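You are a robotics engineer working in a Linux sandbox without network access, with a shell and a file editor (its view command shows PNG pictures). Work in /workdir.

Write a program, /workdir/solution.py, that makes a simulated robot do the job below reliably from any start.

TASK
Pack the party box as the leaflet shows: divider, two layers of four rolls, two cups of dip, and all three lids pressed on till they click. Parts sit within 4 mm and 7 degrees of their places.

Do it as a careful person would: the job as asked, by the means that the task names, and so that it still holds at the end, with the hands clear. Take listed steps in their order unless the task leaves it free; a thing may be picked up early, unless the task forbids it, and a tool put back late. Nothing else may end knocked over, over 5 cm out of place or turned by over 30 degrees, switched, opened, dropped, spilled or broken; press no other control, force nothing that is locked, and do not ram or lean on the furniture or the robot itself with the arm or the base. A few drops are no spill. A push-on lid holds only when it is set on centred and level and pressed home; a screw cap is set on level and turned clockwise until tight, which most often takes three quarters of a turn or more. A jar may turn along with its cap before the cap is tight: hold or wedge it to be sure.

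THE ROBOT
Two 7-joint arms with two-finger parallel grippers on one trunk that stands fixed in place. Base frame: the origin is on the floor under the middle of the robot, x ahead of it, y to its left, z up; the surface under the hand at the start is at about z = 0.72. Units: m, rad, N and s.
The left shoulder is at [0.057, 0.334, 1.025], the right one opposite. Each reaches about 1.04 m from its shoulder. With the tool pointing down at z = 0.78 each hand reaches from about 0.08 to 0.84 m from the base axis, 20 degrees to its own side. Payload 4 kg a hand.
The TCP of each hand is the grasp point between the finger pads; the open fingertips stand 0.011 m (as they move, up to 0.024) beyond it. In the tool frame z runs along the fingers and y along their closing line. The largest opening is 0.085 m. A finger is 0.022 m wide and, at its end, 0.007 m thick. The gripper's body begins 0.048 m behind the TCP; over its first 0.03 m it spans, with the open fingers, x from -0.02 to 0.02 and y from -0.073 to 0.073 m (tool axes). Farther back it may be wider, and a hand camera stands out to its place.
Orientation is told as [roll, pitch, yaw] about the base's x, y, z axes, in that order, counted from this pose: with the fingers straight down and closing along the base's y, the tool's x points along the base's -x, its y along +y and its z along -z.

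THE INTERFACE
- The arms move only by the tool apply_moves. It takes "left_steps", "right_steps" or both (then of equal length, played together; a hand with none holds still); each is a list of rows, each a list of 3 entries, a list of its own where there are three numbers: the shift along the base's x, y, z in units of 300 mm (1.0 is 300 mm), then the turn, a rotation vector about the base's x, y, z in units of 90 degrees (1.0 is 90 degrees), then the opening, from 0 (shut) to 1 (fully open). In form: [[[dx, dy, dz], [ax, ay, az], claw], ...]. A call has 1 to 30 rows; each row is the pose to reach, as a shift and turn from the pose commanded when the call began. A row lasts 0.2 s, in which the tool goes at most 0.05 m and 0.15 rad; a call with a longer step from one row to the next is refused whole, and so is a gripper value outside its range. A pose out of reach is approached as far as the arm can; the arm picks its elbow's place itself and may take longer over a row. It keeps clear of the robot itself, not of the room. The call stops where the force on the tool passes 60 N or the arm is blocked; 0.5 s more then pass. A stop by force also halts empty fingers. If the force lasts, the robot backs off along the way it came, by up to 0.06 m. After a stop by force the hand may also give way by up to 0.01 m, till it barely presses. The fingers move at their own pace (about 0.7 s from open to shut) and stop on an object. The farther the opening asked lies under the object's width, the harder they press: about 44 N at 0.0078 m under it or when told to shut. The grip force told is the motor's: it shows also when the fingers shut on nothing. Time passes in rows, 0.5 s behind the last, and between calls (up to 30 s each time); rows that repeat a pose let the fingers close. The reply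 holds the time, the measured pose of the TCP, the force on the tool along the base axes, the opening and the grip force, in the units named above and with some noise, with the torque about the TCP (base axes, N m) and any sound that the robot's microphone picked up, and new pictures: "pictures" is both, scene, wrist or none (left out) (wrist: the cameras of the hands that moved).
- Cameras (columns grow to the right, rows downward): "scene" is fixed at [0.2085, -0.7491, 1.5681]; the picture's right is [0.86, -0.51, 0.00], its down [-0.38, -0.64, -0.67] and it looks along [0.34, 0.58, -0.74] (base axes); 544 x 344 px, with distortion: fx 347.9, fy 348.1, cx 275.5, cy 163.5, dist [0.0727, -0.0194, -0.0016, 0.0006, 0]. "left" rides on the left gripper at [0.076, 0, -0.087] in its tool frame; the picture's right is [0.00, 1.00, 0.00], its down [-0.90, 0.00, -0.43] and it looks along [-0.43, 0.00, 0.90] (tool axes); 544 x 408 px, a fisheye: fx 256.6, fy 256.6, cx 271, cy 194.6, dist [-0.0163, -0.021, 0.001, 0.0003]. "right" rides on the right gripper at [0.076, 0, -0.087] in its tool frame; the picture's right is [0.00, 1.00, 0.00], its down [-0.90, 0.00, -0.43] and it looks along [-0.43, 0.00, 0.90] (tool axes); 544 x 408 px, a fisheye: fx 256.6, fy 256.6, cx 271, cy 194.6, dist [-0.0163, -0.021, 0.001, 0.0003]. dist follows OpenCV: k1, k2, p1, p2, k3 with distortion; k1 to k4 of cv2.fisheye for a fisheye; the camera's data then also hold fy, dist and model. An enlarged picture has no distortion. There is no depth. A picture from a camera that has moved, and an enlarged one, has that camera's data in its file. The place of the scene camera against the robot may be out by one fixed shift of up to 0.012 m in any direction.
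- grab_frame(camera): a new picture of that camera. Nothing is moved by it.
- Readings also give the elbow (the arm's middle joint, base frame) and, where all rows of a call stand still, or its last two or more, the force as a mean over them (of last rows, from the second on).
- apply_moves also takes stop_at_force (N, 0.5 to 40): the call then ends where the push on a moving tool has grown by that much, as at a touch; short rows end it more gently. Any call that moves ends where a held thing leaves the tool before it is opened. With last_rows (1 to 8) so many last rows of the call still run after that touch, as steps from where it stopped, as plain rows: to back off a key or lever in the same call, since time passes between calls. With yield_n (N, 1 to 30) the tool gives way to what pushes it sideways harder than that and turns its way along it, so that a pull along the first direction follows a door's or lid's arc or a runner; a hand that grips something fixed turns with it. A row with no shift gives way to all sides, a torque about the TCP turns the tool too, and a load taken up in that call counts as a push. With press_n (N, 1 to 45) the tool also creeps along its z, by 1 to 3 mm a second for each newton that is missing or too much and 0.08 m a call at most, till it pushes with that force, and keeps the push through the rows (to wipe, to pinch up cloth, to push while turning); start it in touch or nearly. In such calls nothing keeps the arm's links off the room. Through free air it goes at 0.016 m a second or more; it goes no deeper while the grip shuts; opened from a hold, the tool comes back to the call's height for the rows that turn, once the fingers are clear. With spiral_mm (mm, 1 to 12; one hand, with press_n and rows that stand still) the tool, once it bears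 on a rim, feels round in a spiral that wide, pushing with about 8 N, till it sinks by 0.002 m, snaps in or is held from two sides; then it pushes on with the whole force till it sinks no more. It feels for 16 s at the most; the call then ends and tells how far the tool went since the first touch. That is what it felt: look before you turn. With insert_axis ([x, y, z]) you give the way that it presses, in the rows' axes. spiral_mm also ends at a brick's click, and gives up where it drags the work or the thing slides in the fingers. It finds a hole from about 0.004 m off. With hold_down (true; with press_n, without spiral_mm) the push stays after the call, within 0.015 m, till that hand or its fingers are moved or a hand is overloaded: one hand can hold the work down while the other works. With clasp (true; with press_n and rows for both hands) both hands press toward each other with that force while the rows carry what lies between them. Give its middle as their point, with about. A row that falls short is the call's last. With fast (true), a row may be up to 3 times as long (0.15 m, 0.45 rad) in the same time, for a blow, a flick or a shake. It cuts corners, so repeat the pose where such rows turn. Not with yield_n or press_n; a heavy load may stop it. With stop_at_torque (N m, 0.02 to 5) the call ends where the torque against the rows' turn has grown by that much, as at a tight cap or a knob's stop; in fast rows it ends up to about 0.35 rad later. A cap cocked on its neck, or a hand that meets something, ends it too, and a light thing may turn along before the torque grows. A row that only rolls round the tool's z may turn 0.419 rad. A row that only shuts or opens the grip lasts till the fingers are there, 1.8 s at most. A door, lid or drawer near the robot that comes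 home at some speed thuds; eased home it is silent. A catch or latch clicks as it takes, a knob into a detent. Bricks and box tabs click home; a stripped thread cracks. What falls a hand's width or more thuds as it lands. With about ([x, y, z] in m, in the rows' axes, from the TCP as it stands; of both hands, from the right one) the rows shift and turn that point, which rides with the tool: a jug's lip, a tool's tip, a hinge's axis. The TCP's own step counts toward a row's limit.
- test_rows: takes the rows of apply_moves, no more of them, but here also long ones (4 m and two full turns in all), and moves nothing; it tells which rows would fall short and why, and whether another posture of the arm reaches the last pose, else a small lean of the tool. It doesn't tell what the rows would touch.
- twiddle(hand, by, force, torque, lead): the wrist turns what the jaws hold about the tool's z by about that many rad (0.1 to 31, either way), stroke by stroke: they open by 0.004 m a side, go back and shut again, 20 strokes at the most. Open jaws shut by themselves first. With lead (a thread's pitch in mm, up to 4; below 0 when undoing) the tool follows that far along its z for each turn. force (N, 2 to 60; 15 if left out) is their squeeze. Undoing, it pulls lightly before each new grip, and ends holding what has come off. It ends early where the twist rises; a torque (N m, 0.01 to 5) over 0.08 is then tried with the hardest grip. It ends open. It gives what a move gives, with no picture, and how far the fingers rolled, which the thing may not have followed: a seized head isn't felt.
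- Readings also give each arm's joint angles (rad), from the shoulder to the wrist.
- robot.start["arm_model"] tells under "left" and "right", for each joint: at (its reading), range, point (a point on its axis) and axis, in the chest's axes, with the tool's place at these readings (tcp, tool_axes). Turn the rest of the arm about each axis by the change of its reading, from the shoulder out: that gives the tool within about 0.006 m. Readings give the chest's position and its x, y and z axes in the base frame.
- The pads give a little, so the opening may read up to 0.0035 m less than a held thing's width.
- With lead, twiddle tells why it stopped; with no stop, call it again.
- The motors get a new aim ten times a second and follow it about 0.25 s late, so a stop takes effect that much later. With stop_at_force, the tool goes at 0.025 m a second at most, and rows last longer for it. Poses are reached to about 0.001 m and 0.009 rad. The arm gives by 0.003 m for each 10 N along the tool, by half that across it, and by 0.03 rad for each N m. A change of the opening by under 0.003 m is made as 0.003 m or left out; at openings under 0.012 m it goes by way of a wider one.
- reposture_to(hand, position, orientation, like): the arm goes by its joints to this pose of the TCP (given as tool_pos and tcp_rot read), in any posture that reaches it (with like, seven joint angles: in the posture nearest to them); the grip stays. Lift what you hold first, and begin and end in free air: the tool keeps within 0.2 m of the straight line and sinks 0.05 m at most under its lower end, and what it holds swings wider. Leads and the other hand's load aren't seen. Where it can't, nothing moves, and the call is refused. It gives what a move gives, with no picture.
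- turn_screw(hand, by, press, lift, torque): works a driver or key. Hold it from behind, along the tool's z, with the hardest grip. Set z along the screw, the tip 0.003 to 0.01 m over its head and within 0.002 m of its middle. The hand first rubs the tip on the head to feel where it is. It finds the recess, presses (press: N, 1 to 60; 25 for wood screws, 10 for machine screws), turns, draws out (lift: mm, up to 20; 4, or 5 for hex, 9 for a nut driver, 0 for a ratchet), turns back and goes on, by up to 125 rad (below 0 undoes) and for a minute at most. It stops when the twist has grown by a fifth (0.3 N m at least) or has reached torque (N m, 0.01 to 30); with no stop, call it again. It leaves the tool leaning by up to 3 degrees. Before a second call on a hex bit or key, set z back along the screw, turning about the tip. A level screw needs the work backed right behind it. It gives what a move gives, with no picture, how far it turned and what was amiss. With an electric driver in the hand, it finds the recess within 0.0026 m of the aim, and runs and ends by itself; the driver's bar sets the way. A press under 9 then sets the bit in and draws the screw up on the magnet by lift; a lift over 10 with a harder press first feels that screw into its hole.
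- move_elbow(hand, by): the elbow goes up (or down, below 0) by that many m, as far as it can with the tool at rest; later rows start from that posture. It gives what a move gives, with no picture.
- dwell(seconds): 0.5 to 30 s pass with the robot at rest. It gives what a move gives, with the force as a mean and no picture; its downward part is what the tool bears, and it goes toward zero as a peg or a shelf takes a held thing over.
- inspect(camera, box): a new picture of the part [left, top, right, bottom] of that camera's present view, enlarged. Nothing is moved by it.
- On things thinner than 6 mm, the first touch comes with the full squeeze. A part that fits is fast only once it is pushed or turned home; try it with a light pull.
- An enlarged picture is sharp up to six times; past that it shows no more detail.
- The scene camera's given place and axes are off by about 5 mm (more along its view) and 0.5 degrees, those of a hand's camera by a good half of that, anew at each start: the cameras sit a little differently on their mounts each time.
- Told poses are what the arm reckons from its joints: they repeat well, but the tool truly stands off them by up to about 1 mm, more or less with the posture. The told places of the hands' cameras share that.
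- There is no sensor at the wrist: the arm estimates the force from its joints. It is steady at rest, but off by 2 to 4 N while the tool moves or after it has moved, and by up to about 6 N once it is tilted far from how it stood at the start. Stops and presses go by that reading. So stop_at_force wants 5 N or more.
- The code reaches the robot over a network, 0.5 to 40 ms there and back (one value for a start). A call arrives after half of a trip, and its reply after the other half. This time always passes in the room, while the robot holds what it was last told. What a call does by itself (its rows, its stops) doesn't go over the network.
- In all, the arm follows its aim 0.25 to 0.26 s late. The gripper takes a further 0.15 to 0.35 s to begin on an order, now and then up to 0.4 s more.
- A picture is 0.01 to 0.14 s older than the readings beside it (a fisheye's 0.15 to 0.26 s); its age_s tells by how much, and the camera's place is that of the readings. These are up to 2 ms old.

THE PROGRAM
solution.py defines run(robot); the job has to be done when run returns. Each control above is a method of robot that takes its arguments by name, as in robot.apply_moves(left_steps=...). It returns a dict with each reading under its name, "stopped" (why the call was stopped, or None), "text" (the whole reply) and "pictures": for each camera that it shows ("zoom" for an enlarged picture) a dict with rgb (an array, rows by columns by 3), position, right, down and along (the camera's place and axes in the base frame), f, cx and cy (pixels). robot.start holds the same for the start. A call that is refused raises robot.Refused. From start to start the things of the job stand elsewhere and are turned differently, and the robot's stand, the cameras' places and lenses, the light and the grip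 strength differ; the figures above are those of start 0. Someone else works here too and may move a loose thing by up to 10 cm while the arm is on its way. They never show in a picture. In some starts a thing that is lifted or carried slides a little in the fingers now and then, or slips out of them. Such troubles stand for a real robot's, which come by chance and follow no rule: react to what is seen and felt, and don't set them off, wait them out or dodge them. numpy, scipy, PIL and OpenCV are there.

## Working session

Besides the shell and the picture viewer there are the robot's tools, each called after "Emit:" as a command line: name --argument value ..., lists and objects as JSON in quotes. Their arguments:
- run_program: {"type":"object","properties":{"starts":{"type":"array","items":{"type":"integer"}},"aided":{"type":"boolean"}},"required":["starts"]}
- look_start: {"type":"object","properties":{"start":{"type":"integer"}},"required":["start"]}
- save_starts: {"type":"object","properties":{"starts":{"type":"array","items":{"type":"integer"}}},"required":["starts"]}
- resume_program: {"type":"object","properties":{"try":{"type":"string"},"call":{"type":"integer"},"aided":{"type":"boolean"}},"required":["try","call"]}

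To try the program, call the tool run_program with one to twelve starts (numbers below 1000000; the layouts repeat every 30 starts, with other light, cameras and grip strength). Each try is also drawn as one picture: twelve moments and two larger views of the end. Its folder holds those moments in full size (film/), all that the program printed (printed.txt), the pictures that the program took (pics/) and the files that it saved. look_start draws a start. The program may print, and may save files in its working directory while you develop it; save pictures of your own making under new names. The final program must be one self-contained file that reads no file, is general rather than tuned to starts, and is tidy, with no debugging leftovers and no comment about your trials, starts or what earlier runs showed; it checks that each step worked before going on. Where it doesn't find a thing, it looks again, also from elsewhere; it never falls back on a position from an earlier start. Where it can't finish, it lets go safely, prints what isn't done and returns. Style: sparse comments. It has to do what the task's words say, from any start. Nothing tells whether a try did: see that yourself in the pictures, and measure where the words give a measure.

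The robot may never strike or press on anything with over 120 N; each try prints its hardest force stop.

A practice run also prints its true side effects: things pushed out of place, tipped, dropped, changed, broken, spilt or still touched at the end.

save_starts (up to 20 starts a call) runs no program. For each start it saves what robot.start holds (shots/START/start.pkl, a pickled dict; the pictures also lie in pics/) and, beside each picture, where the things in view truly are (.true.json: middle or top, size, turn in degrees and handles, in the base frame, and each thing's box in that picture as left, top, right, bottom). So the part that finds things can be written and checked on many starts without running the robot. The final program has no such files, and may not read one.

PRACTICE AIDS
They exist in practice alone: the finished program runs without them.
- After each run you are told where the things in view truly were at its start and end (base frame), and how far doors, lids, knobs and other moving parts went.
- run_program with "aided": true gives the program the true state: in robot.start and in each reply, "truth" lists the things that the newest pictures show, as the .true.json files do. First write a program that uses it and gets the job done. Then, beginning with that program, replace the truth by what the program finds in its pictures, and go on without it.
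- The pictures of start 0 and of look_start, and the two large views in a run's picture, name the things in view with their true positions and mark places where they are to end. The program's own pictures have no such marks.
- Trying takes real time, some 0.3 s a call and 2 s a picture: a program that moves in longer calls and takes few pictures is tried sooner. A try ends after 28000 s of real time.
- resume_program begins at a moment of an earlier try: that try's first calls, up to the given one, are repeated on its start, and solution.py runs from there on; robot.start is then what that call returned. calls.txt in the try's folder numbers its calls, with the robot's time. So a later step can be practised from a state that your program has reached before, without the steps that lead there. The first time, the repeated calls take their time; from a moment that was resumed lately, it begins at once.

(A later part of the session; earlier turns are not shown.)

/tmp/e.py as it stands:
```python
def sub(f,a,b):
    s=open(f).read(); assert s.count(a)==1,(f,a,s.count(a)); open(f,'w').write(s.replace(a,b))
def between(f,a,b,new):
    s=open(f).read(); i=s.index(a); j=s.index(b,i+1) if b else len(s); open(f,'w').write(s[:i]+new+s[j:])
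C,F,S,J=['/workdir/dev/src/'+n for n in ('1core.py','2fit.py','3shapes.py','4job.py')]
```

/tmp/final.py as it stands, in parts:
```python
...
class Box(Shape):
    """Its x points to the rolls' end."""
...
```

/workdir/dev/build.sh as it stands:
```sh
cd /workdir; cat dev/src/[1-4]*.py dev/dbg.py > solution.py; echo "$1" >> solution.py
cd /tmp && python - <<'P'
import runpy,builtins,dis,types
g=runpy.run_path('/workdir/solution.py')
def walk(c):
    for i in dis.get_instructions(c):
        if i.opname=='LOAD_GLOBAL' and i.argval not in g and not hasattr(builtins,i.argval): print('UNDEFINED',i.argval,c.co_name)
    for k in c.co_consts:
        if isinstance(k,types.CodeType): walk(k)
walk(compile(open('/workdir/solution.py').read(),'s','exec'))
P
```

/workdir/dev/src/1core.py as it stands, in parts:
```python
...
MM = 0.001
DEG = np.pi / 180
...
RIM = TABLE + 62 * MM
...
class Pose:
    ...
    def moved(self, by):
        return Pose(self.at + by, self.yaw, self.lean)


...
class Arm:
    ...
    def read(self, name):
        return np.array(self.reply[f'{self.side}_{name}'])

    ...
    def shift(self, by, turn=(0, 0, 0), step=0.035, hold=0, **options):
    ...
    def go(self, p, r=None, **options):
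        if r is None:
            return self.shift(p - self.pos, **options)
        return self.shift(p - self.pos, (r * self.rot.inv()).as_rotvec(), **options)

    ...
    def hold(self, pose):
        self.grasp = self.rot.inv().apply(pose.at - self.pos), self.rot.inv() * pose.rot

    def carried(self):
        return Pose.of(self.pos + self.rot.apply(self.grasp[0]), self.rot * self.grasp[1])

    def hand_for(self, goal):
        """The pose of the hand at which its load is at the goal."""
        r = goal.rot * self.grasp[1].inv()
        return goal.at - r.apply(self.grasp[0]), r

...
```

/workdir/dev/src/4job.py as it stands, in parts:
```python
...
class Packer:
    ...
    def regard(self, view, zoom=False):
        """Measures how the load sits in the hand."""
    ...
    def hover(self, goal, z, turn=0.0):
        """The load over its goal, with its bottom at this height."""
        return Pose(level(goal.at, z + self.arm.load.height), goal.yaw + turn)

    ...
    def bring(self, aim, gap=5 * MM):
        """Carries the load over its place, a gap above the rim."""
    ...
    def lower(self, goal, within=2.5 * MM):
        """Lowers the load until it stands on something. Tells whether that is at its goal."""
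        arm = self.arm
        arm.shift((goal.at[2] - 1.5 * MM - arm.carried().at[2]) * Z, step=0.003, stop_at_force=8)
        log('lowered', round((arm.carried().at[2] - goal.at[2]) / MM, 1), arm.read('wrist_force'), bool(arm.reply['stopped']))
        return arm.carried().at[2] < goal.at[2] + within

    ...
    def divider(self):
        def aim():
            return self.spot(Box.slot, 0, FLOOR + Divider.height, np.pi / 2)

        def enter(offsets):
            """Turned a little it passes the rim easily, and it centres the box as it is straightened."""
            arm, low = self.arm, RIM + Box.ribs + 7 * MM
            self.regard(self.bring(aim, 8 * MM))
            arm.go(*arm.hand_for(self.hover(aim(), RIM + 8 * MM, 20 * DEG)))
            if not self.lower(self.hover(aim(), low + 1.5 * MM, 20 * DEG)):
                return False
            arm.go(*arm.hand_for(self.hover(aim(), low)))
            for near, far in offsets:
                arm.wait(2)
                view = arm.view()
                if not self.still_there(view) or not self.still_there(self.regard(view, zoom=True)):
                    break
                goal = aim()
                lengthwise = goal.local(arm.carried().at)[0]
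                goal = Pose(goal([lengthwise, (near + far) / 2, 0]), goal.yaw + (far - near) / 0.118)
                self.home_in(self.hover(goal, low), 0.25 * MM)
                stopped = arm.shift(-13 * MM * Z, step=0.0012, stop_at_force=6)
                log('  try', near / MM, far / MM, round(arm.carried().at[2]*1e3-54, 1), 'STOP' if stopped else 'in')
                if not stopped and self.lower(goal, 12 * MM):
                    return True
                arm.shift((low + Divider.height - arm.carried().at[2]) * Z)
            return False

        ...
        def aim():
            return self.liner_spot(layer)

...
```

```bash
cd /workdir; cat dev/src/2fit.py dev/src/3shapes.py; cat dev/dbg.py
```

```text
# An outline has a row for each edge point: place, outward and lengthwise direction, and kind.
# The kind is the width of a bright line, or one of these:
FADES, EITHER = 0.0, -1.0

def line(a, b, outward, width=0.0, step=3 * MM):
    a, b = np.array(a, float), np.array(b, float)
    t = np.linspace(0, 1, max(int(np.linalg.norm(b - a) / step) + 2, 5))[:, None]
    return np.c_[a + t * (b - a), np.tile(np.r_[outward, unit(b - a), width], (len(t), 1))]


def rectangle(length, breadth, z, width=0.0, corner=8 * MM):
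    a, b = length / 2, breadth / 2
    sides = [line((corner - a, s * b, z), (a - corner, s * b, z), s * Y, width) for s in (-1, 1)]
    return np.vstack(sides + [line((s * a, corner - b, z), (s * a, b - corner, z), s * X, width) for s in (-1, 1)])


def circle(radius, z, width=0.0, count=72):
    out = np.array([heading(a) for a in np.arange(count) * 2 * np.pi / count])
    return np.c_[radius * out + z * Z, out, np.cross(Z, out), np.full(count, width)]


def bound(rings, eye, pick):
    """The outermost or innermost of several (radius, height) rings, as seen from the eye."""
    circles = np.array([circle(radius, z) for radius, z in rings])
    spans = [(radius * eye[2] - z * (circles[0, :, 3:6] @ eye)) / (eye[2] - z) for radius, z in rings]
    return circles[pick(spans, axis=0), np.arange(circles.shape[1])]


def block(size, eye, step=3 * MM):
    """The silhouette of a block, as seen from the eye."""
    half = np.array(size) / 2
    centre, edges = -half[2] * Z, []
    for i, along in enumerate(np.eye(3)):
        for signs in ((1, 1), (1, -1), (-1, 1), (-1, -1)):
            corner = np.insert(signs, i, 0)
            if (corner * (eye - centre) > half).sum() == 1:
                middle, run = centre + corner * half, along * max(half[i] - 2 * MM, 0.2 * MM)
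                outward = unit(np.cross(along, middle - eye))
                outward *= np.sign(outward @ (middle - centre))
                edges.append(line(middle - run, middle + run, outward, step=min(step, np.linalg.norm(run) / 7)))
    return np.vstack(edges)


def trace(view, image, points, outward, along, widths, reach):
    """How far out each edge is found from where it is expected, and how strong it is."""
    pixel = view.pixel(points)
    d, reach = pixel / 3, max(reach, 1.2 * pixel)
    margin = max(widths.max(), 0) / 2 + 4 * pixel
    offsets = np.arange(-int((reach + margin) / d), int((reach + margin) / d) + 1) * d
    spread = np.linspace(-1.2 * MM, 1.2 * MM, 5)
    grid = (points[:, None, None] + outward[:, None, None] * offsets[:, None, None]
            + along[:, None, None] * spread[:, None])
    slope = gaussian_filter1d(view.sample(image, grid).mean(2), 2.0, axis=1, order=1) * 3
    near = slope[:, np.abs(offsets) <= reach]
    slope[(widths == EITHER) & (near.max(1) > -near.min(1))] *= -1
    n, k = np.arange(len(points))[:, None], np.arange(len(offsets))
    half = np.where(widths > 0, np.maximum(np.round(widths / 2 / d), 3), 0).astype(int)[:, None]
    falls = np.maximum(-slope[n, np.clip(k + half, 0, k[-1])], 0)
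    rises = np.maximum(slope[n, np.clip(k - half, 0, k[-1])], 0)
    strength = np.where(half > 0, np.sqrt(rises * falls), falls) * (np.abs(offsets) <= reach)
    best = strength.argmax(1)[:, None]

    def peak(curve, near):
        window = np.clip(near + np.arange(-2, 3), 1, k[-1] - 1)
        i = np.take_along_axis(window, curve[n, window].argmax(1)[:, None], 1)
        a, b, c = curve[n, i - 1], curve[n, i], curve[n, i + 1]
        return (offsets[i] + d * np.clip((a - c) / np.minimum(2 * (a - 2 * b + c), -1e-9), -1, 1))[:, 0]

    outer = peak(-slope, best + half)
    return np.where(widths > 0, (outer + peak(slope, best - half)) / 2, outer), strength[n, best][:, 0]


def fit(views, shape, pose, free='xya', reaches=(4, 2, 1.2, 0.8), mount=None):
    """Moves an outline onto the edges in the views; a given camera mount is refined in place with it.

    `free` names what may change, in the thing's own axes: x, y, z, a (yaw), r (roll), p (pitch).
    The pose tells what share of the edges is shown, and as its score what share of those was met.
    """
    first, index = pose, [i for i, name in enumerate('xyzrpa') if name in free]
    images = [shape.tone(view.rgb) for view in views]

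    def posed(x):
        change = np.zeros(6)
        change[index] = x[:len(index)]
        shift, turn = turned(pose.yaw).apply(change.reshape(2, 3))
        if mount is not None:
            mount[:] = x[len(index):]
            for view in views:
                view.mount(mount)
        return Pose(pose.at + shift, pose.yaw + turn[2], pose.lean + level(turn, 0))

    for reach in reaches:
        found, expected, total = [], 0, 0
        for view, image in zip(views, images):
            edges = shape.outline(pose.local(view.eye))
            total += len(edges)
            edges = edges[view.sees(pose(edges[:, :3]))]
            expected += len(edges)
            if len(edges) < 8:
                continue
            points, outward, along = pose(edges[:, :3]), pose.rot.apply(edges[:, 3:6]), pose.rot.apply(edges[:, 6:9])
            offset, strength = trace(view, image, points, outward, along, edges[:, 9], reach * MM)
            points = points + outward * offset[:, None]
            uv = view.project(points)
            normal = (view.project(points + along * MM) - uv)[:, ::-1] * (1, -1)
            normal /= ((view.project(points + outward * MM) - uv) * normal).sum(1, keepdims=True) + 1e-9
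            normal /= shape.slack + shape.blur * view.pixel(points) / MM
            keep = strength > shape.contrast
            found.append((view, edges[keep, :3], uv[keep], normal[keep]))
        if sum(len(f[1]) for f in found) < 12:
            return pose.moved(0)

        def misses(x):
            trial = posed(x)
            gaps = [((view.project(trial(p)) - uv) * normal).sum(1) for view, p, uv, normal in found]
            return np.concatenate(gaps + [0.08 * (x - start) / MM])

        start = np.r_[np.zeros(len(index)), mount if mount is not None else []]
        result = least_squares(misses, start, loss='cauchy', f_scale=max(0.5, reach / 3), x_scale=MM, max_nfev=25)
        pose = posed(result.x)
    pose.misses = result.fun[:-len(start)]
    pose.score, pose.shown = (np.abs(pose.misses) < shape.near).sum() / expected, expected / total
    if shape.stand_in and pose.score < 0.8:
        return max(pose, fit(views, shape.stand_in, first, free, reaches), key=lambda pose: pose.score)
    return pose


def search(view, shape, centre, radius, count):
    """Likely places of a shape that lies level near `centre`, by matching edge directions on a map of the view."""
    step = 1.5 * MM
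    n = cv2.getOptimalDFTSize(int(2 * (radius + shape.size) / step))
    ticks = (np.arange(n) - n // 2) * step
    edges = shape.outline(10 * Z)
    plane = edges[:, 2].max()
    edges = edges[edges[:, 2] > plane - 2 * MM]
    grid = centre + np.stack([*np.meshgrid(ticks, ticks, indexing='ij'), np.full((n, n), plane)], -1)
    image = view.sample(shape.tone(view.rgb), grid).astype(np.float32)
    gx, gy = np.gradient(cv2.GaussianBlur(image, None, 0.7))
    field = (gx + 1j * gy) ** 2 / (gx ** 2 + gy ** 2 + shape.faint ** 2) * view.sees(grid)
    spectrum = fft2((gaussian_filter(field.real, 1.0) + 1j * gaussian_filter(field.imag, 1.0)).astype(np.complex64))
    yaws = np.arange(0, np.pi, 2.5 * DEG) if 'a' in shape.free else [0.0]
    maps = []
    for yaw in yaws:
        place, outward = ((edges[:, i] + 1j * edges[:, i + 1]) * np.exp(1j * yaw) for i in (0, 3))
        kernel = np.zeros((n, n), np.complex64)
        np.add.at(kernel, tuple(np.round(a / step).astype(int) for a in (place.real, place.imag)), outward ** 2)
        maps.append(ifft2(spectrum * np.conj(fft2(kernel))).real / len(edges))
    match, which = np.max(maps, 0), np.argmax(maps, 0)
    match[np.linalg.norm(grid - centre, axis=-1) > radius] = 0
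    peaks = np.argwhere((match == maximum_filter(match, 9)) & (match > 0.12))
    peaks = sorted(map(tuple, peaks), key=lambda at: -match[at])[:count]
    return [Pose(grid[at] - plane * Z, yaws[which[at]]) for at in peaks]


def detect(view, shape, centre, radius, count=10, guesses=()):
    """All such things near `centre`, the best fit first. Large ones also show their height."""
    free = shape.free + 'z' * (shape.size > 0.08)
    guesses = [*guesses, *search(view, shape, centre, radius, count)]
    found = [fit([view], shape, guess, free, (4, 2, 1.2)) for guess in guesses]
    kept = []
    for pose in sorted(found, key=lambda pose: -pose.merit):
        alone = all(apart(pose.at, other.at) > shape.spacing for other in kept)
        if alone and abs(pose.at[2] - centre[2]) < 15 * MM and shape.is_at(view, pose):
            kept.append(pose)
    return kept


def confirmed(view, shape, pose):
    """Whether the thing is there. A middling fit may be a partial match, so it has to be the best one around."""
    if not shape.is_at(view, pose):
        return False
    rivals = [pose] if pose.score > 0.9 else detect(view, shape, pose.at, 0.11, 6, [pose])
    return any(apart(other.at, pose.at) < 4 * MM for other in rivals)


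# From higher up, the edges of a small thing blur into one.
AFAR = 0.27


def paleness(rgb):
    return rgb[..., 1:].mean(-1)


def log_paleness(rgb):
    return 100 * np.log(paleness(rgb) + 20)


def yellowness(rgb):
    return rgb[..., 1] - rgb[..., 2]


def yellow_share(rgb):
    return 200 * yellowness(rgb) / (rgb[..., 1] + rgb[..., 2] + 20)


def solid(x, y, depth):
    return [(np.array([-x, -y, -depth]) * MM, np.array([x, y, 0]) * MM)]


class Shape:
    """A kind of thing. Its origin is the middle of its top, and the fingers close along its y."""
    tone = staticmethod(paleness)
    contrast, faint, sure = 2.0, 4.0, 0.6
    slack, blur, near, spacing = 0.25, 0.4, 1.0, 45 * MM
    free, loose, stand_in = 'xya', 'xyzarp', None

    @classmethod
    def is_at(cls, view, pose):
        return pose.score > cls.sure and pose.shown > 0.3 and cls.tinted(view, pose)

    @staticmethod
    def tinted(view, pose):
        return True


class Box(Shape):
    """Its x points to the rolls' end."""
    name, height, size = 'box', 58 * MM, 0.125
    near, spacing, slot, ribs = 1.6, 0.11, -35 * MM, -14 * MM

    @staticmethod
    def outline(eye):
        return rectangle(203.2 * MM, 123.2 * MM, 0, 2 * MM)

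    @classmethod
    def ribbed(cls, view, pose):
        """How much the ribs of the divider's slot stand out where this pose would have them."""
        points = pose([(cls.slot + u * MM, s * v * MM, cls.ribs) for s in (-1, 1) for v in (55.5, 57, 58.5)
                       for u in (-7, -3, 0, 3, 7)])
        tones = view.sample(paleness(view.rgb), points).reshape(-1, 5)
        lines = np.minimum(tones[:, 1] - tones[:, 0], tones[:, 3] - tones[:, 4])
        return np.clip(lines, -15, 15) @ view.sees(points).reshape(-1, 5).all(1)


class Yellow(Shape):
    tone = staticmethod(yellowness)

    @staticmethod
    def tinted(view, pose):
        red, green, blue = view.colour(pose(line(-25 * MM * X, 25 * MM * X, Y)[:, :3] - MM * Z))
        return min(red, green) > 1.35 * blue


class Divider(Yellow):
    name, height, size, bulk = 'divider', 54 * MM, 0.065, solid(59, 2, 54)
    contrast, faint, blur, sure, loose = 2.5, 6.0, 1.0, 0.75, 'xyr'
    depth, width, openings = 20 * MM, 3 * MM, (30, 10, 0)

    @staticmethod
    def outline(eye):
        return block((118 * MM, 3 * MM, 54 * MM), eye)


class HeldDivider(Divider):
    """The fingers shade it and hide all but one end; they also set its yaw."""
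    tone = staticmethod(yellow_share)

    @staticmethod
    def outline(eye):
        edges = block((118 * MM, 3 * MM, 54 * MM), eye, 1.5 * MM)
        return edges[edges[:, 0] < -20 * MM]


class Liner(Shape):
    name, height, size, bulk = 'liner', 26 * MM, 0.09, solid(57, 63.5, 26)
    contrast, spacing = 0.8, 0.11
    depth, width, openings = 19 * MM, 3 * MM, (25, 10, 0)

    @staticmethod
    def outline(eye):
        walls = [((-54, y, 1), (54, y, 1), Y) for y in (-62, 0, 62)]
        ribs = [((-42, y, -13), (42, y, -13), Y) for y in (-31, 31)]
        bars = [((x, s * 6, -13), (x, s * 54, -13), X) for x in (-47.5, 47.5) for s in (-1, 1)]
        return np.vstack([line(np.array(a) * MM, np.array(b) * MM, out, 3 * MM) for a, b, out in walls + ribs + bars])


class Roll(Yellow):
    """Its origin is its middle. The jaws close to less than a millimetre under its width, or they would crush it."""
    name, height, size, bulk = 'roll', 10 * MM, 0.05, solid(42, 11, 10)
    radius, straight, axis = 9 * MM, 32.8 * MM, 1.2 * MM * Z
    contrast, faint, sure, loose = 1.5, 5.0, 0.8, 'xya'
    slack, blur, spacing = 1.0, 0.6, 18 * MM
    depth, width, openings = 8.8 * MM, 20 * MM, (34, 26, 20.2)

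    @classmethod
    def outline(cls, eye):
        eye = eye - cls.axis
        toward, edges = unit(eye * (0, 1, 1)), []
        near, across = min(cls.radius / np.hypot(eye[1], eye[2]), 1), np.cross(X, toward)
        for s in (-1, 1):
            out = near * toward + s * np.sqrt(1 - near ** 2) * across
            edges.append(line(out * cls.radius - 30 * MM * X, out * cls.radius + 30 * MM * X, out, step=4 * MM))
            ray = unit(eye - s * cls.straight * X)
            end = unit(s * X - s * ray[0] * ray)
            for angle in np.linspace(-45, 45, 10) * DEG:
                out = end * np.cos(angle) + across * np.sin(angle)
                edges.append(np.r_[s * cls.straight * X + out * cls.radius, out, np.cross(ray, out), FADES][None])
        return np.vstack(edges) + np.r_[cls.axis, np.zeros(7)]


class Cup(Shape):
    name, height, size, bulk, radius = 'cup', 36 * MM, 0.03, solid(23, 23, 36), 25.75 * MM
    blur, free, loose = 0.9, 'xy', 'xyz'
    depth, width, openings = 12 * MM, 49.5 * MM, (64, 54, 46)

    @classmethod
    def outline(cls, eye):
        if eye[2] > AFAR:
            return circle(25.2 * MM, -MM, 2 * MM)
        rim = bound([(cls.radius, 0), (cls.radius, -3.8 * MM)], eye, np.argmax)
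        dip = bound([(24.55 * MM, 0), (23.9 * MM, -7.3 * MM)], eye, np.argmin)
        dip[:, 3:6] *= -1
        return np.vstack([rim, dip])

    @staticmethod
    def tinted(view, pose):
        return view.colour(pose(circle(14 * MM, -7 * MM)[:, :3]))[0] > 0.42


class HeldCup(Cup):
    """A cup gives a little in the grip."""

    @classmethod
    def outline(cls, eye):
        edges = Cup.outline(eye)
        edges[:, 1] *= 0.98
        return edges


class CupLid(Shape):
    name, height, size, bulk, radius = 'cup lid', 9 * MM, 0.03, solid(26, 26, 9), 28.2 * MM
    contrast, slack, free, loose = 0.7, 0.6, 'xy', 'xyzrp'
    depth, width, openings = 7.8 * MM, 56 * MM, (64, 59, 53.5)

    @classmethod
    def outline(cls, eye):
        if eye[2] > AFAR:
            return bound([(cls.radius, 0), (cls.radius, -cls.height)], eye, np.argmax)
        skirt = circle(cls.radius, -cls.height, EITHER)
        shown = ((eye - skirt[:, :3]) * skirt[:, 3:6]).sum(1) > 0
        return np.vstack([circle(cls.radius, 0, EITHER), skirt[shown]])

    @staticmethod
    def tinted(view, pose):
        return np.ptp(view.colour(pose(circle(12 * MM, 0)[:, :3]))) < 0.12


class FineLid(CupLid):
    """For measuring it in the hand and on its cup."""
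    slack = 0.25


class GlaringLid(Shape):
    """The box lid's silhouette, which shows even where glare washes out the bright line of its skirt."""
    tone = staticmethod(log_paleness)

    @staticmethod
    def outline(eye):
        return rectangle(213.4 * MM, 133.4 * MM, -15.5 * MM, FADES, 12 * MM)


class BoxLid(Shape):
    """Its top is that of its blue handle."""
    name, height, size, bulk, home = 'box lid', 25 * MM, 0.125, solid(28, 7, 16), 17.5 * MM
    contrast, slack, spacing = 1.2, 0.5, 0.11
    loose, stand_in = 'xyza', GlaringLid
    depth, width, openings = 14 * MM, 14 * MM, (36, 18, 0)

    @staticmethod
    def outline(eye):
        return rectangle(211 * MM, 131 * MM, -23.3 * MM, 2.4 * MM, 12 * MM)

    @staticmethod
    def tinted(view, pose):
        red, _, blue = view.colour(pose(line(-20 * MM * X, 20 * MM * X, Y)[:, :3]))
        return blue > 1.6 * red


class ShutBox(GlaringLid):
    @staticmethod
    def outline(eye):
        return GlaringLid.outline(eye) + np.r_[(BoxLid.home + MM) * Z, np.zeros(7)]


IN_HAND = {Divider: HeldDivider, Cup: HeldCup, CupLid: FineLid}


import pickle, sys
np.set_printoptions(suppress=True, linewidth=200)
Pose.__repr__ = lambda p: f'[{p.at[0]*1e3:.1f} {p.at[1]*1e3:.1f} {p.at[2]*1e3:.1f} a{p.yaw/DEG:.1f}' + (f' l{p.lean[0]/DEG:.1f},{p.lean[1]/DEG:.1f}' if p.tilt else '') + f' s{p.score:.2f}]'
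_n, _last, _chk = [0], [None], [None]
_log = open('log.txt', 'w')
def log(*a):
    print(f'{_n[0]:03d}', *a, file=_log, flush=True, end=' ' if a[0] == 'CHECK' and _last[0] else '\n')
    if a[0] == 'CHECK' and _last[0]: _chk[0] = a[2] * MM; truth(_last[0], a[1])
def truth(t, name):
    b = [x for x in t if x['name'] == 'party box']
    if not b: return print(file=_log)
    box = Pose(level(b[0]['centre'], RIM), (b[0]['yaw'] + 180) * DEG); out = []
    for x in t:
        c = box.local(np.array(x['centre']))
        if (name in x['name']) and (name != 'roll' or apart(c, _chk[0]) < 0.016) and abs(c[0]) < 0.11 and abs(c[1]) < 0.07: out.append(f"({c[0]*1e3:.0f} {c[1]*1e3:.0f} {c[2]*1e3:.0f} a{wrap(x['yaw']*DEG-box.yaw, np.pi/2)/DEG:.0f} t{x['tilt']})")
    print('true', *out, file=_log, flush=True)
def keep(view, arm, tag):
    _n[0] += 1; name = f'{_n[0]:03d}{tag}_{sys._getframe(2).f_code.co_name if sys._getframe(2).f_code.co_name != "look" else sys._getframe(3).f_code.co_name}'
    pic = dict(view.picture); ok, png = cv2.imencode('.png', pic.pop('rgb')[:, :, ::-1]); open(name + '.png', 'wb').write(png.tobytes())
    pickle.dump(dict(picture=pic, pos=arm.pos, rot=arm.rot.as_quat(), width=arm.width, mount=arm.mount.copy(), truth=_last[0],
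                     load=arm.load and (arm.load.__name__, arm.carried().at, arm.carried().rot.as_quat())), open(name + '.pkl', 'wb'))
def _view(self):
    o = self.robot.grab_frame(camera=self.side); v = View(o['pictures'][self.side], self); _last[0] = o.get('truth'); keep(v, self, self.side[0]); return v
Arm.view = _view
_zoom = Arm.zoom
def _z(self, wide, points):
    v = _zoom(self, wide, points); keep(v, self, self.side[0] + 'z'); return v
Arm.zoom = _z
SKIP = ()
def skip(name): return any(name.startswith(s) for s in SKIP)
```

```bash
cd /workdir; python - <<'E'
exec(open('/tmp/e.py').read())
sub(J,'''            """Turned a little it passes the rim easily, and it centres the box as it is straightened."""
            arm, low = self.arm, RIM + Box.ribs + 7 * MM
            self.regard(self.bring(aim, 8 * MM))
            arm.go(*arm.hand_for(self.hover(aim(), RIM + 8 * MM, 20 * DEG)))
            if not self.lower(self.hover(aim(), low + 1.5 * MM, 20 * DEG)):
                return False
            arm.go(*arm.hand_for(self.hover(aim(), low)))
''','''            """Turned a little it passes rim and ribs, and the floor tells how far it has slid in the fingers."""
            arm, low = self.arm, RIM + Box.ribs + 9 * MM
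            self.regard(self.bring(aim, 12 * MM))
            arm.go(*arm.hand_for(self.hover(aim(), RIM + 12 * MM, 20 * DEG)))
            if not self.lower(aim(), 16 * MM):
                return False
            standing = arm.carried()
            arm.hold(standing.moved((aim().at[2] - standing.at[2]) * Z))
            arm.go(*arm.hand_for(self.hover(aim(), low, 20 * DEG)), step=0.01)
            arm.go(*arm.hand_for(self.hover(aim(), low)))
''')
sub(J,"stopped = arm.shift(-13 * MM * Z, step=0.0012, stop_at_force=6)","stopped = arm.shift(-15 * MM * Z, step=0.0012, stop_at_force=6)")
E
bash dev/build.sh "SKIP=('cup','box lid','liner','roll','even')"; grep -h -A12 "== divider" runs/06[6-9]_start*/log.txt | grep -E "lowered|try" | head -40
```

```text
019 lowered -1.7 [ 0.8 -0.6 -0.2] False
021   try 0.0 0.0 761.8 in
021 lowered 0.0 [-0.6 -0.7  3.1] False
```

Emit:
run_program --starts '[219,79,91,92,94,71,130,131]' --aided true

```text
start 219: the program ran to its end; ended at 136 s after 75 calls; force stops 0; side effects: none; picture: runs/071_start219/film.png
truly, at the start (base frame, m): party box middle [0.522, -0.187, 0.751], turned -87.0 degrees; divider middle [0.455, -0.587, 0.751], turned -90.0 degrees; fluted liner middle [0.618, -0.395, 0.737], turned -90.0 degrees; fried party roll middle [0.603, 0.234, 0.734], turned 0.0 degrees; fried party roll middle [0.603, 0.179, 0.734], turned 0.0 degrees; fried party roll middle [0.603, 0.124, 0.734], turned 0.0 degrees; fried party roll middle [0.603, 0.069, 0.734], turned 0.0 degrees; fluted liner middle [0.618, -0.545, 0.737], turned -90.0 degrees; fried party roll middle [0.496, 0.234, 0.734], turned 0.0 degrees; fried party roll middle [0.496, 0.179, 0.734], turned 0.0 degrees; fried party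 roll middle [0.496, 0.124, 0.734], turned 0.0 degrees; fried party roll middle [0.496, 0.069, 0.734], turned 0.0 degrees; dip cup middle [0.404, 0.228, 0.742], turned -90.0 degrees; dip cup middle [0.404, 0.155, 0.742], turned -90.0 degrees; cup lid middle [0.404, 0.082, 0.728], turned -90.0 degrees; cup lid middle [0.405, 0.009, 0.728], turned -90.0 degrees
truly, at the end (base frame, m): party box middle [0.522, -0.187, 0.751], turned -87.0 degrees; divider middle [0.523, -0.222, 0.751], turned -87.0 degrees; fluted liner middle [0.618, -0.395, 0.737], turned -90.0 degrees; fried party roll middle [0.603, 0.234, 0.734], turned 0.0 degrees; fried party roll middle [0.603, 0.179, 0.734], turned 0.0 degrees; fried party roll middle [0.603, 0.124, 0.734], turned 0.0 degrees; fried party roll middle [0.603, 0.069, 0.734], turned 0.0 degrees; fluted liner middle [0.618, -0.545, 0.737], turned -90.0 degrees; fried party roll middle [0.496, 0.234, 0.734], turned 0.0 degrees; fried party roll middle [0.496, 0.179, 0.734], turned 0.0 degrees; fried party roll middle [0.496, 0.124, 0.734], turned 0.0 degrees; fried party roll middle [0.496, 0.069, 0.734], turned 0.0 degrees; dip cup middle [0.404, 0.228, 0.742], turned -90.0 degrees; dip cup middle [0.404, 0.155, 0.742], turned -90.0 degrees; cup lid middle [0.404, 0.082, 0.728], turned -90.0 degrees; cup lid middle [0.405, 0.009, 0.728], turned -90.0 degrees
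The box is packed and all three lids clicked.

start 79: the program ran to its end; ended at 134 s after 70 calls; force stops 0; side effects: none; picture: runs/071_start79/film.png
truly, at the start (base frame, m): party box middle [0.385, -0.18, 0.751], turned -90.0 degrees; divider middle [0.305, -0.587, 0.751], turned -90.0 degrees; fluted liner middle [0.468, -0.395, 0.737], turned -90.0 degrees; fried party roll middle [0.474, 0.226, 0.734], turned -1.0 degrees; fried party roll middle [0.473, 0.171, 0.734], turned -1.0 degrees; fried party roll middle [0.472, 0.116, 0.734], turned -1.0 degrees; fried party roll middle [0.471, 0.061, 0.734], turned -1.0 degrees; fluted liner middle [0.468, -0.545, 0.737], turned -90.0 degrees; fried party roll middle [0.367, 0.228, 0.734], turned -1.0 degrees; fried party roll middle [0.366, 0.173, 0.734], turned -1.0 degrees; fried party roll middle [0.365, 0.118, 0.734], turned -1.0 degrees; fried party roll middle [0.364, 0.063, 0.734], turned -1.0 degrees; dip cup middle [0.275, 0.224, 0.742], turned -91.0 degrees; dip cup middle [0.274, 0.151, 0.742], turned -91.0 degrees; cup lid middle [0.273, 0.078, 0.728], turned -91.0 degrees; cup lid middle [0.271, 0.005, 0.728], turned -91.0 degrees
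truly, at the end (base frame, m): party box middle [0.386, -0.18, 0.751], turned -90.0 degrees; divider middle [0.386, -0.215, 0.751], turned -90.0 degrees; fluted liner middle [0.468, -0.395, 0.737], turned -90.0 degrees; fried party roll middle [0.474, 0.226, 0.734], turned -1.0 degrees; fried party roll middle [0.473, 0.171, 0.734], turned -1.0 degrees; fried party roll middle [0.472, 0.116, 0.734], turned -1.0 degrees; fried party roll middle [0.471, 0.061, 0.734], turned -1.0 degrees; fluted liner middle [0.468, -0.545, 0.737], turned -90.0 degrees; fried party roll middle [0.367, 0.228, 0.734], turned -1.0 degrees; fried party roll middle [0.366, 0.173, 0.734], turned -1.0 degrees; fried party roll middle [0.365, 0.118, 0.734], turned -1.0 degrees; fried party roll middle [0.364, 0.063, 0.734], turned -1.0 degrees; dip cup middle [0.275, 0.224, 0.742], turned -91.0 degrees; dip cup middle [0.274, 0.151, 0.742], turned -91.0 degrees; cup lid middle [0.273, 0.078, 0.728], turned -91.0 degrees; cup lid middle [0.271, 0.005, 0.728], turned -91.0 degrees
The box is packed and all three lids clicked.

start 91: the program ran to its end; ended at 171 s after 114 calls; force stops 0; side effects: none; picture: runs/071_start91/film.png
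truly, at the start (base frame, m): party box middle [0.435, -0.28, 0.751], turned -90.0 degrees; divider middle [0.357, -0.677, 0.751], turned -90.0 degrees; fluted liner middle [0.521, -0.486, 0.737], turned -90.0 degrees; fried party roll middle [0.518, 0.125, 0.734], turned -2.0 degrees; fried party roll middle [0.516, 0.07, 0.734], turned -2.0 degrees; fried party roll middle [0.515, 0.015, 0.734], turned -2.0 degrees; fried party roll middle [0.513, -0.04, 0.734], turned -2.0 degrees; fluted liner middle [0.52, -0.636, 0.737], turned -90.0 degrees; fried party roll middle [0.411, 0.128, 0.734], turned -2.0 degrees; fried party roll middle [0.409, 0.073, 0.734], turned -2.0 degrees; fried party roll middle [0.408, 0.018, 0.734], turned -2.0 degrees; fried party roll middle [0.406, -0.037, 0.734], turned -2.0 degrees; dip cup middle [0.319, 0.125, 0.742], turned -92.0 degrees; dip cup middle [0.317, 0.052, 0.742], turned -92.0 degrees; cup lid middle [0.314, -0.021, 0.728], turned -92.0 degrees; cup lid middle [0.312, -0.094, 0.728], turned -92.0 degrees
truly, at the end (base frame, m): party box middle [0.435, -0.28, 0.751], turned -90.0 degrees; divider middle [0.434, -0.316, 0.751], turned -90.0 degrees; fluted liner middle [0.521, -0.486, 0.737], turned -90.0 degrees; fried party roll middle [0.518, 0.125, 0.734], turned -2.0 degrees; fried party roll middle [0.516, 0.07, 0.734], turned -2.0 degrees; fried party roll middle [0.515, 0.015, 0.734], turned -2.0 degrees; fried party roll middle [0.513, -0.04, 0.734], turned -2.0 degrees; fluted liner middle [0.52, -0.636, 0.737], turned -90.0 degrees; fried party roll middle [0.411, 0.128, 0.734], turned -2.0 degrees; fried party roll middle [0.409, 0.073, 0.734], turned -2.0 degrees; fried party roll middle [0.408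, 0.018, 0.734], turned -2.0 degrees; fried party roll middle [0.406, -0.037, 0.734], turned -2.0 degrees; dip cup middle [0.319, 0.125, 0.742], turned -92.0 degrees; dip cup middle [0.317, 0.052, 0.742], turned -92.0 degrees; cup lid middle [0.314, -0.021, 0.728], turned -92.0 degrees; cup lid middle [0.312, -0.094, 0.728], turned -92.0 degrees
The box is packed and all three lids clicked.

start 92: the program ran to its end; ended at 133 s after 72 calls; force stops 0; side effects: none; picture: runs/071_start92/film.png
truly, at the start (base frame, m): party box middle [0.435, -0.13, 0.751], turned -90.0 degrees; divider middle [0.355, -0.537, 0.751], turned -90.0 degrees; fluted liner middle [0.518, -0.345, 0.737], turned -90.0 degrees; fried party roll middle [0.519, 0.276, 0.734], turned -1.0 degrees; fried party roll middle [0.518, 0.221, 0.734], turned -1.0 degrees; fried party roll middle [0.517, 0.166, 0.734], turned -1.0 degrees; fried party roll middle [0.515, 0.111, 0.734], turned -1.0 degrees; fluted liner middle [0.518, -0.495, 0.737], turned -90.0 degrees; fried party roll middle [0.412, 0.279, 0.734], turned -1.0 degrees; fried party roll middle [0.411, 0.224, 0.734], turned -1.0 degrees; fried party roll middle [0.41, 0.169, 0.734], turned -1.0 degrees; fried party roll middle [0.408, 0.114, 0.734], turned -1.0 degrees; dip cup middle [0.32, 0.275, 0.742], turned -91.0 degrees; dip cup middle [0.318, 0.202, 0.742], turned -91.0 degrees; cup lid middle [0.317, 0.129, 0.728], turned -91.0 degrees; cup lid middle [0.315, 0.056, 0.728], turned -91.0 degrees
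truly, at the end (base frame, m): party box middle [0.436, -0.13, 0.751], turned -90.0 degrees; divider middle [0.437, -0.165, 0.751], turned -90.0 degrees; fluted liner middle [0.518, -0.345, 0.737], turned -90.0 degrees; fried party roll middle [0.519, 0.276, 0.734], turned -1.0 degrees; fried party roll middle [0.518, 0.221, 0.734], turned -1.0 degrees; fried party roll middle [0.517, 0.166, 0.734], turned -1.0 degrees; fried party roll middle [0.515, 0.111, 0.734], turned -1.0 degrees; fluted liner middle [0.518, -0.495, 0.737], turned -90.0 degrees; fried party roll middle [0.412, 0.279, 0.734], turned -1.0 degrees; fried party roll middle [0.411, 0.224, 0.734], turned -1.0 degrees; fried party roll middle [0.41, 0.169, 0.734], turned -1.0 degrees; fried party roll middle [0.408, 0.114, 0.734], turned -1.0 degrees; dip cup middle [0.32, 0.275, 0.742], turned -91.0 degrees; dip cup middle [0.318, 0.202, 0.742], turned -91.0 degrees; cup lid middle [0.317, 0.129, 0.728], turned -91.0 degrees; cup lid middle [0.315, 0.056, 0.728], turned -91.0 degrees
The box is packed and all three lids clicked.

start 94: the program ran to its end; ended at 140 s after 80 calls; force stops 0; side effects: none; picture: runs/071_start94/film.png
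truly, at the start (base frame, m): party box middle [0.522, -0.181, 0.751], turned -94.0 degrees; divider middle [0.455, -0.587, 0.751], turned -90.0 degrees; fluted liner middle [0.618, -0.395, 0.737], turned -90.0 degrees; fried party roll middle [0.601, 0.216, 0.734], turned 2.0 degrees; fried party roll middle [0.603, 0.161, 0.734], turned 2.0 degrees; fried party roll middle [0.605, 0.106, 0.734], turned 2.0 degrees; fried party roll middle [0.607, 0.051, 0.734], turned 2.0 degrees; fluted liner middle [0.618, -0.545, 0.737], turned -90.0 degrees; fried party roll middle [0.494, 0.212, 0.734], turned 2.0 degrees; fried party roll middle [0.496, 0.157, 0.734], turned 2.0 degrees; fried party roll middle [0.498, 0.102, 0.734], turned 2.0 degrees; fried party roll middle [0.5, 0.047, 0.734], turned 2.0 degrees; dip cup middle [0.402, 0.203, 0.742], turned -88.0 degrees; dip cup middle [0.405, 0.13, 0.742], turned -88.0 degrees; cup lid middle [0.408, 0.057, 0.728], turned -88.0 degrees; cup lid middle [0.41, -0.016, 0.728], turned -88.0 degrees
truly, at the end (base frame, m): party box middle [0.522, -0.181, 0.751], turned -94.0 degrees; divider middle [0.519, -0.216, 0.751], turned -94.0 degrees; fluted liner middle [0.618, -0.395, 0.737], turned -90.0 degrees; fried party roll middle [0.601, 0.216, 0.734], turned 2.0 degrees; fried party roll middle [0.603, 0.161, 0.734], turned 2.0 degrees; fried party roll middle [0.605, 0.106, 0.734], turned 2.0 degrees; fried party roll middle [0.607, 0.051, 0.734], turned 2.0 degrees; fluted liner middle [0.618, -0.545, 0.737], turned -90.0 degrees; fried party roll middle [0.494, 0.212, 0.734], turned 2.0 degrees; fried party roll middle [0.496, 0.157, 0.734], turned 2.0 degrees; fried party roll middle [0.498, 0.102, 0.734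], turned 2.0 degrees; fried party roll middle [0.5, 0.047, 0.734], turned 2.0 degrees; dip cup middle [0.402, 0.203, 0.742], turned -88.0 degrees; dip cup middle [0.405, 0.13, 0.742], turned -88.0 degrees; cup lid middle [0.408, 0.057, 0.728], turned -88.0 degrees; cup lid middle [0.41, -0.016, 0.728], turned -88.0 degrees
The box is packed and all three lids clicked.

start 71: the program ran to its end; ended at 168 s after 107 calls; force stops 0; side effects: none; picture: runs/071_start71/film.png
truly, at the start (base frame, m): party box middle [0.421, -0.185, 0.751], turned -85.0 degrees; divider middle [0.357, -0.579, 0.751], turned -91.0 degrees; fluted liner middle [0.523, -0.389, 0.737], turned -91.0 degrees; fried party roll middle [0.52, 0.225, 0.734], turned 3.0 degrees; fried party roll middle [0.523, 0.17, 0.734], turned 3.0 degrees; fried party roll middle [0.526, 0.115, 0.734], turned 3.0 degrees; fried party roll middle [0.529, 0.06, 0.734], turned 3.0 degrees; fluted liner middle [0.521, -0.539, 0.737], turned -91.0 degrees; fried party roll middle [0.413, 0.219, 0.734], turned 3.0 degrees; fried party roll middle [0.416, 0.164, 0.734], turned 3.0 degrees; fried party roll middle [0.419, 0.11, 0.734], turned 3.0 degrees; fried party roll middle [0.422, 0.055, 0.734], turned 3.0 degrees; dip cup middle [0.322, 0.208, 0.742], turned -87.0 degrees; dip cup middle [0.325, 0.135, 0.742], turned -87.0 degrees; cup lid middle [0.329, 0.063, 0.728], turned -87.0 degrees; cup lid middle [0.333, -0.01, 0.728], turned -87.0 degrees
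truly, at the end (base frame, m): party box middle [0.421, -0.185, 0.751], turned -85.0 degrees; divider middle [0.425, -0.221, 0.751], turned -85.0 degrees; fluted liner middle [0.523, -0.389, 0.737], turned -91.0 degrees; fried party roll middle [0.52, 0.225, 0.734], turned 3.0 degrees; fried party roll middle [0.523, 0.17, 0.734], turned 3.0 degrees; fried party roll middle [0.526, 0.115, 0.734], turned 3.0 degrees; fried party roll middle [0.529, 0.06, 0.734], turned 3.0 degrees; fluted liner middle [0.521, -0.539, 0.737], turned -91.0 degrees; fried party roll middle [0.413, 0.219, 0.734], turned 3.0 degrees; fried party roll middle [0.416, 0.164, 0.734], turned 3.0 degrees; fried party roll middle [0.419, 0.11, 0.734], turned 3.0 degrees; fried party roll middle [0.422, 0.055, 0.734], turned 3.0 degrees; dip cup middle [0.322, 0.208, 0.742], turned -87.0 degrees; dip cup middle [0.325, 0.135, 0.742], turned -87.0 degrees; cup lid middle [0.329, 0.063, 0.728], turned -87.0 degrees; cup lid middle [0.333, -0.01, 0.728], turned -87.0 degrees
The box is packed and all three lids clicked.

start 130: the program ran to its end; ended at 131 s after 71 calls; force stops 0; side effects: none; picture: runs/071_start130/film.png
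truly, at the start (base frame, m): party box middle [0.419, -0.181, 0.751], turned -93.0 degrees; divider middle [0.355, -0.587, 0.751], turned -90.0 degrees; fluted liner middle [0.518, -0.395, 0.737], turned -90.0 degrees; fried party roll middle [0.517, 0.225, 0.734], turned 0.0 degrees; fried party roll middle [0.517, 0.17, 0.734], turned 0.0 degrees; fried party roll middle [0.517, 0.115, 0.734], turned 0.0 degrees; fried party roll middle [0.517, 0.06, 0.734], turned 0.0 degrees; fluted liner middle [0.518, -0.545, 0.737], turned -90.0 degrees; fried party roll middle [0.41, 0.225, 0.734], turned 0.0 degrees; fried party roll middle [0.41, 0.17, 0.734], turned 0.0 degrees; fried party roll middle [0.41, 0.115, 0.734], turned 0.0 degrees; fried party roll middle [0.41, 0.06, 0.734], turned 0.0 degrees; dip cup middle [0.318, 0.219, 0.742], turned -90.0 degrees; dip cup middle [0.318, 0.146, 0.742], turned -90.0 degrees; cup lid middle [0.318, 0.073, 0.728], turned -90.0 degrees; cup lid middle [0.318, 0.0, 0.728], turned -90.0 degrees
truly, at the end (base frame, m): party box middle [0.42, -0.181, 0.751], turned -93.0 degrees; divider middle [0.419, -0.216, 0.751], turned -93.0 degrees; fluted liner middle [0.518, -0.395, 0.737], turned -90.0 degrees; fried party roll middle [0.517, 0.225, 0.734], turned 0.0 degrees; fried party roll middle [0.517, 0.17, 0.734], turned 0.0 degrees; fried party roll middle [0.517, 0.115, 0.734], turned 0.0 degrees; fried party roll middle [0.517, 0.06, 0.734], turned 0.0 degrees; fluted liner middle [0.518, -0.545, 0.737], turned -90.0 degrees; fried party roll middle [0.41, 0.225, 0.734], turned 0.0 degrees; fried party roll middle [0.41, 0.17, 0.734], turned 0.0 degrees; fried party roll middle [0.41, 0.115, 0.734], turned 0.0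 degrees; fried party roll middle [0.41, 0.06, 0.734], turned 0.0 degrees; dip cup middle [0.318, 0.219, 0.742], turned -90.0 degrees; dip cup middle [0.318, 0.146, 0.742], turned -90.0 degrees; cup lid middle [0.318, 0.073, 0.728], turned -90.0 degrees; cup lid middle [0.318, 0.0, 0.728], turned -90.0 degrees
The box is packed and all three lids clicked.

start 131: the program ran to its end; ended at 137 s after 77 calls; force stops 0; side effects: none; picture: runs/071_start131/film.png
truly, at the start (base frame, m): party box middle [0.421, -0.185, 0.751], turned -85.0 degrees; divider middle [0.357, -0.579, 0.751], turned -91.0 degrees; fluted liner middle [0.523, -0.389, 0.737], turned -91.0 degrees; fried party roll middle [0.52, 0.225, 0.734], turned 3.0 degrees; fried party roll middle [0.523, 0.17, 0.734], turned 3.0 degrees; fried party roll middle [0.526, 0.116, 0.734], turned 3.0 degrees; fried party roll middle [0.529, 0.061, 0.734], turned 3.0 degrees; fluted liner middle [0.521, -0.539, 0.737], turned -91.0 degrees; fried party roll middle [0.413, 0.22, 0.734], turned 3.0 degrees; fried party roll middle [0.416, 0.165, 0.734], turned 3.0 degrees; fried party roll middle [0.419, 0.11, 0.734], turned 3.0 degrees; fried party roll middle [0.422, 0.055, 0.734], turned 3.0 degrees; dip cup middle [0.321, 0.208, 0.742], turned -87.0 degrees; dip cup middle [0.325, 0.136, 0.742], turned -87.0 degrees; cup lid middle [0.329, 0.063, 0.728], turned -87.0 degrees; cup lid middle [0.333, -0.01, 0.728], turned -87.0 degrees
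truly, at the end (base frame, m): party box middle [0.422, -0.185, 0.751], turned -85.0 degrees; divider middle [0.426, -0.22, 0.751], turned -85.0 degrees; fluted liner middle [0.523, -0.389, 0.737], turned -91.0 degrees; fried party roll middle [0.52, 0.225, 0.734], turned 3.0 degrees; fried party roll middle [0.523, 0.17, 0.734], turned 3.0 degrees; fried party roll middle [0.526, 0.116, 0.734], turned 3.0 degrees; fried party roll middle [0.529, 0.061, 0.734], turned 3.0 degrees; fluted liner middle [0.521, -0.539, 0.737], turned -91.0 degrees; fried party roll middle [0.413, 0.22, 0.734], turned 3.0 degrees; fried party roll middle [0.416, 0.165, 0.734], turned 3.0 degrees; fried party roll middle [0.419, 0.11, 0.734], turned 3.0 degrees; fried party roll middle [0.422, 0.055, 0.734], turned 3.0 degrees; dip cup middle [0.321, 0.208, 0.742], turned -87.0 degrees; dip cup middle [0.325, 0.136, 0.742], turned -87.0 degrees; cup lid middle [0.329, 0.063, 0.728], turned -87.0 degrees; cup lid middle [0.333, -0.01, 0.728], turned -87.0 degrees
The box is packed and all three lids clicked.
```

```bash
cd /workdir; for d in runs/071_start*; do echo "--- $d"; sed -n '/== divider/,$p' $d/log.txt | grep -vE "sighted|elbow|search" | cut -c1-170; done
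```

```text
--- runs/071_start130
013 == divider 45.9
017   top -0.1
017 near divider [354.6 -585.8 778.0 a180.0 s1.00] [-1.1  0.2  0. ] pitch 0
017 grip 0.0027 25.0
019 lowered 0.3 [-0.3  0.3  5. ] False
021   try 0.0 0.0 761.7 in
021 lowered -0.3 [ 0.4 -0.9  5.4] False
022 CHECK divider [-35.6   0.7  -4. ] [0.  0.  0.1] 0.86 true (-35 -1 -31 a0 t0)
--- runs/071_start131
013 == divider 42.9
017   top -0.1
017 near divider [356.6 -579.1 778.0 a179.3 s0.99] [-0.7  0.1  0. ] pitch 0
017 grip 0.0029 23.6
019 lowered -0.1 [-0.5 -1.7  4.6] False
020   box [-0.45 -1.2 ] 0.23 0.99
021   try 0.0 0.0 762.5 in
021 lowered -0.0 [-1.4 -0.4  8. ] False
022 CHECK divider [-35.5   0.2  -4. ] [ 0.   0.  -0.2] 0.85 true (-35 -1 -31 a0 t0)
--- runs/071_start219
013 == divider 43.6
017   top -0.1
017 near divider [454.9 -586.1 778.0 a180.0 s1.00] [-0.2 -0.   0. ] pitch 0
017 grip 0.0026 37.5
019 STOP stopped in row 24 (right hand): the force on the tool changed by as much as was asked; the commanded pose now 
019 lowered 3.0 [-0.2 -0.2  1.3] True
021   try 0.0 0.0 761.7 in
021 lowered -0.2 [-0.9 -1.2  3.9] False
022 CHECK divider [-35.1   0.7  -4. ] [0.  0.  0.1] 0.81 true (-35 1 -31 a0 t0)
--- runs/071_start71
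013 == divider 45.5
017   top -0.3
017 near divider [356.6 -578.6 778.0 a179.5 s1.00] [-0.4  0.2  0. ] pitch 0
017 grip 0.0029 36.7
018 held divider [0.1 0.5 0. ] [-0.5  0.  -0. ] 0.7
019 lowered 0.0 [-0.5 -0.1  4.7] False
021 STOP stopped in row 8 (right hand): the force on the tool changed by as much as was asked; the commanded pose now l
021   try 0.0 0.0 771.4 STOP
023   try 0.0 0.0 761.7 in
023 STOP stopped in row 14 (right hand): the force on the tool changed by as much as was asked; the commanded pose now 
023 lowered 3.0 [1.1 0.7 1.1] True
024 CHECK divider [-36.    0.4  -4. ] [0.  0.  0.3] 0.89 true (-36 -1 -31 a0 t0)
--- runs/071_start79
013 == divider 46.9
017   top -0.5
017 near divider [304.4 -587.4 778.0 a179.9 s1.00] [-0.5 -0.1  0. ] pitch 0
017 grip 0.0028 23.6
019 lowered 0.0 [0.  0.1 6.1] False
021   try 0.0 0.0 761.7 in
021 lowered 0.3 [1.4 1.  3.1] False
022 CHECK divider [-35.1  -0.3  -4. ] [ 0.   0.  -0.1] 0.82 true (-35 -0 -31 a0 t0)
--- runs/071_start91
013 == divider 45.6
017   top -0.5
017 near divider [357.8 -677.6 778.0 a179.7 s1.00] [ 0.2 -0.3  0. ] pitch 0
017 grip 0.0027 22.0
019 lowered 0.4 [ 1.1 -0.2  2.4] False
021 STOP stopped in row 11 (right hand): the force on the tool changed by as much as was asked; the commanded pose now 
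021   try 0.0 0.0 768.0 STOP
023 STOP stopped in row 12 (right hand): the force on the tool changed by as much as was asked; the commanded pose now 
023   try 0.0 0.0 767.8 STOP
025 STOP stopped in row 11 (right hand): the force on the tool changed by as much as was asked; the commanded pose now 
025   try 0.0 0.5 767.2 STOP
027 STOP stopped in row 12 (right hand): the force on the tool changed by as much as was asked; the commanded pose now 
027   try 0.0 -0.5 767.3 STOP
029   try 0.4 0.4 761.3 in
029 lowered -0.1 [-0.5 -0.3  4.5] False
030 CHECK divider [-35.8   0.9  -4. ] [0.  0.  0.2] 0.73 true (-36 1 -31 a0 t0)
--- runs/071_start92
013 == divider 46.1
017   top -0.6
017 near divider [354.5 -536.6 778.0 a179.7 s1.00] [-0.3 -0.1  0. ] pitch 0
017 grip 0.0028 28.8
019 lowered -0.1 [ 0.2 -0.6  3.7] False
021   try 0.0 0.0 762.1 in
021 lowered 0.1 [1.3 0.6 3.8] False
022 CHECK divider [-35.1  -0.2  -4. ] [0.  0.  0.3] 0.89 true (-35 -1 -31 a0 t0)
--- runs/071_start94
013 == divider 42.1
017   top -0.4
017 near divider [454.1 -586.6 778.0 a180.1 s1.00] [-0.4  0.   0. ] pitch 0
017 grip 0.003 21.9
019 lowered 0.2 [-1.1 -0.1  5.9] False
021 STOP stopped in row 13 (right hand): the force on the tool changed by as much as was asked; the commanded pose now 
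021   try 0.0 0.0 766.0 STOP
022   box [-0.09  1.3 ] -0.26 0.98
023   try 0.0 0.0 761.4 in
023 lowered 1.2 [-2.   0.6  5. ] False
024 CHECK divider [-34.8   0.4  -4. ] [0.  0.  0.2] 0.81 true (-35 1 -31 a0 t0)
```

```bash
cd /workdir; python dev/tidy.py /workdir/solution.py; diff dev/old/solution_065.py solution.py; cp solution.py dev/old/solution_072.py; cp -r dev/src dev/old/src_072; cat dev/meas.py
```

```text
unused view in tinted 549
unused pose in tinted 549
unused eye in outline 559
unused eye in outline 607
unused eye in outline 695
unused eye in outline 707
once __call__
1442 lines; longest 120 ; over 120: 0
1118,1122c1118,1122
<             """Turned a little it passes the rim easily, and it centres the box as it is straightened."""
<             arm, low = self.arm, RIM + Box.ribs + 7 * MM
<             self.regard(self.bring(aim, 8 * MM))
<             arm.go(*arm.hand_for(self.hover(aim(), RIM + 8 * MM, 20 * DEG)))
<             if not self.lower(self.hover(aim(), low + 1.5 * MM, 20 * DEG)):
---
>             """Turned a little it passes rim and ribs, and the floor tells how far it has slid in the fingers."""
>             arm, low = self.arm, RIM + Box.ribs + 9 * MM
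>             self.regard(self.bring(aim, 12 * MM))
>             arm.go(*arm.hand_for(self.hover(aim(), RIM + 12 * MM, 20 * DEG)))
>             if not self.lower(aim(), 16 * MM):
1123a1124,1126
>             standing = arm.carried()
>             arm.hold(standing.moved((aim().at[2] - standing.at[2]) * Z))
>             arm.go(*arm.hand_for(self.hover(aim(), low, 20 * DEG)), step=0.01)
1134c1137
<                 stopped = arm.shift(-13 * MM * Z, step=0.0012, stop_at_force=6)
---
>                 stopped = arm.shift(-15 * MM * Z, step=0.0012, stop_at_force=6)
# lines: start | box x y yaw | kind x y z yaw ; ...
import sys,numpy as np
P={'d':[(-35,0)],'l':[(35,0)],'r':[(u,0) for u in (-11.5,19.5,50.5,81.5)],'c':[(-68.5,-29),(-68.5,29)],'k':[(-68.5,-29),(-68.5,29)],'b':[(0,0)]}
for line in sys.stdin:
    if not line.strip(): continue
    s,b,rest=line.split('|'); bx,by,ba=map(float,b.split()); a=np.radians(ba+180); R=np.array([[np.cos(a),np.sin(a)],[-np.sin(a),np.cos(a)]])
    out={}
    for it in rest.split(';'):
        k,*n=it.split(); x,y,z,yaw=map(float,n); uv=R@[x-bx,y-by]
        e=min(np.hypot(*(uv-p)) for p in P[k]); t=abs((yaw-ba+45)%90-45) if k in 'dlrb' else 0
        o=out.setdefault(k,[0,0,0]); o[0]=max(o[0],e); o[1]=max(o[1],t); o[2]+=1
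    print(s,' '.join(f'{k}x{o[2]} {o[0]:.1f}mm/{o[1]:.0f}' for k,o in out.items()))
```

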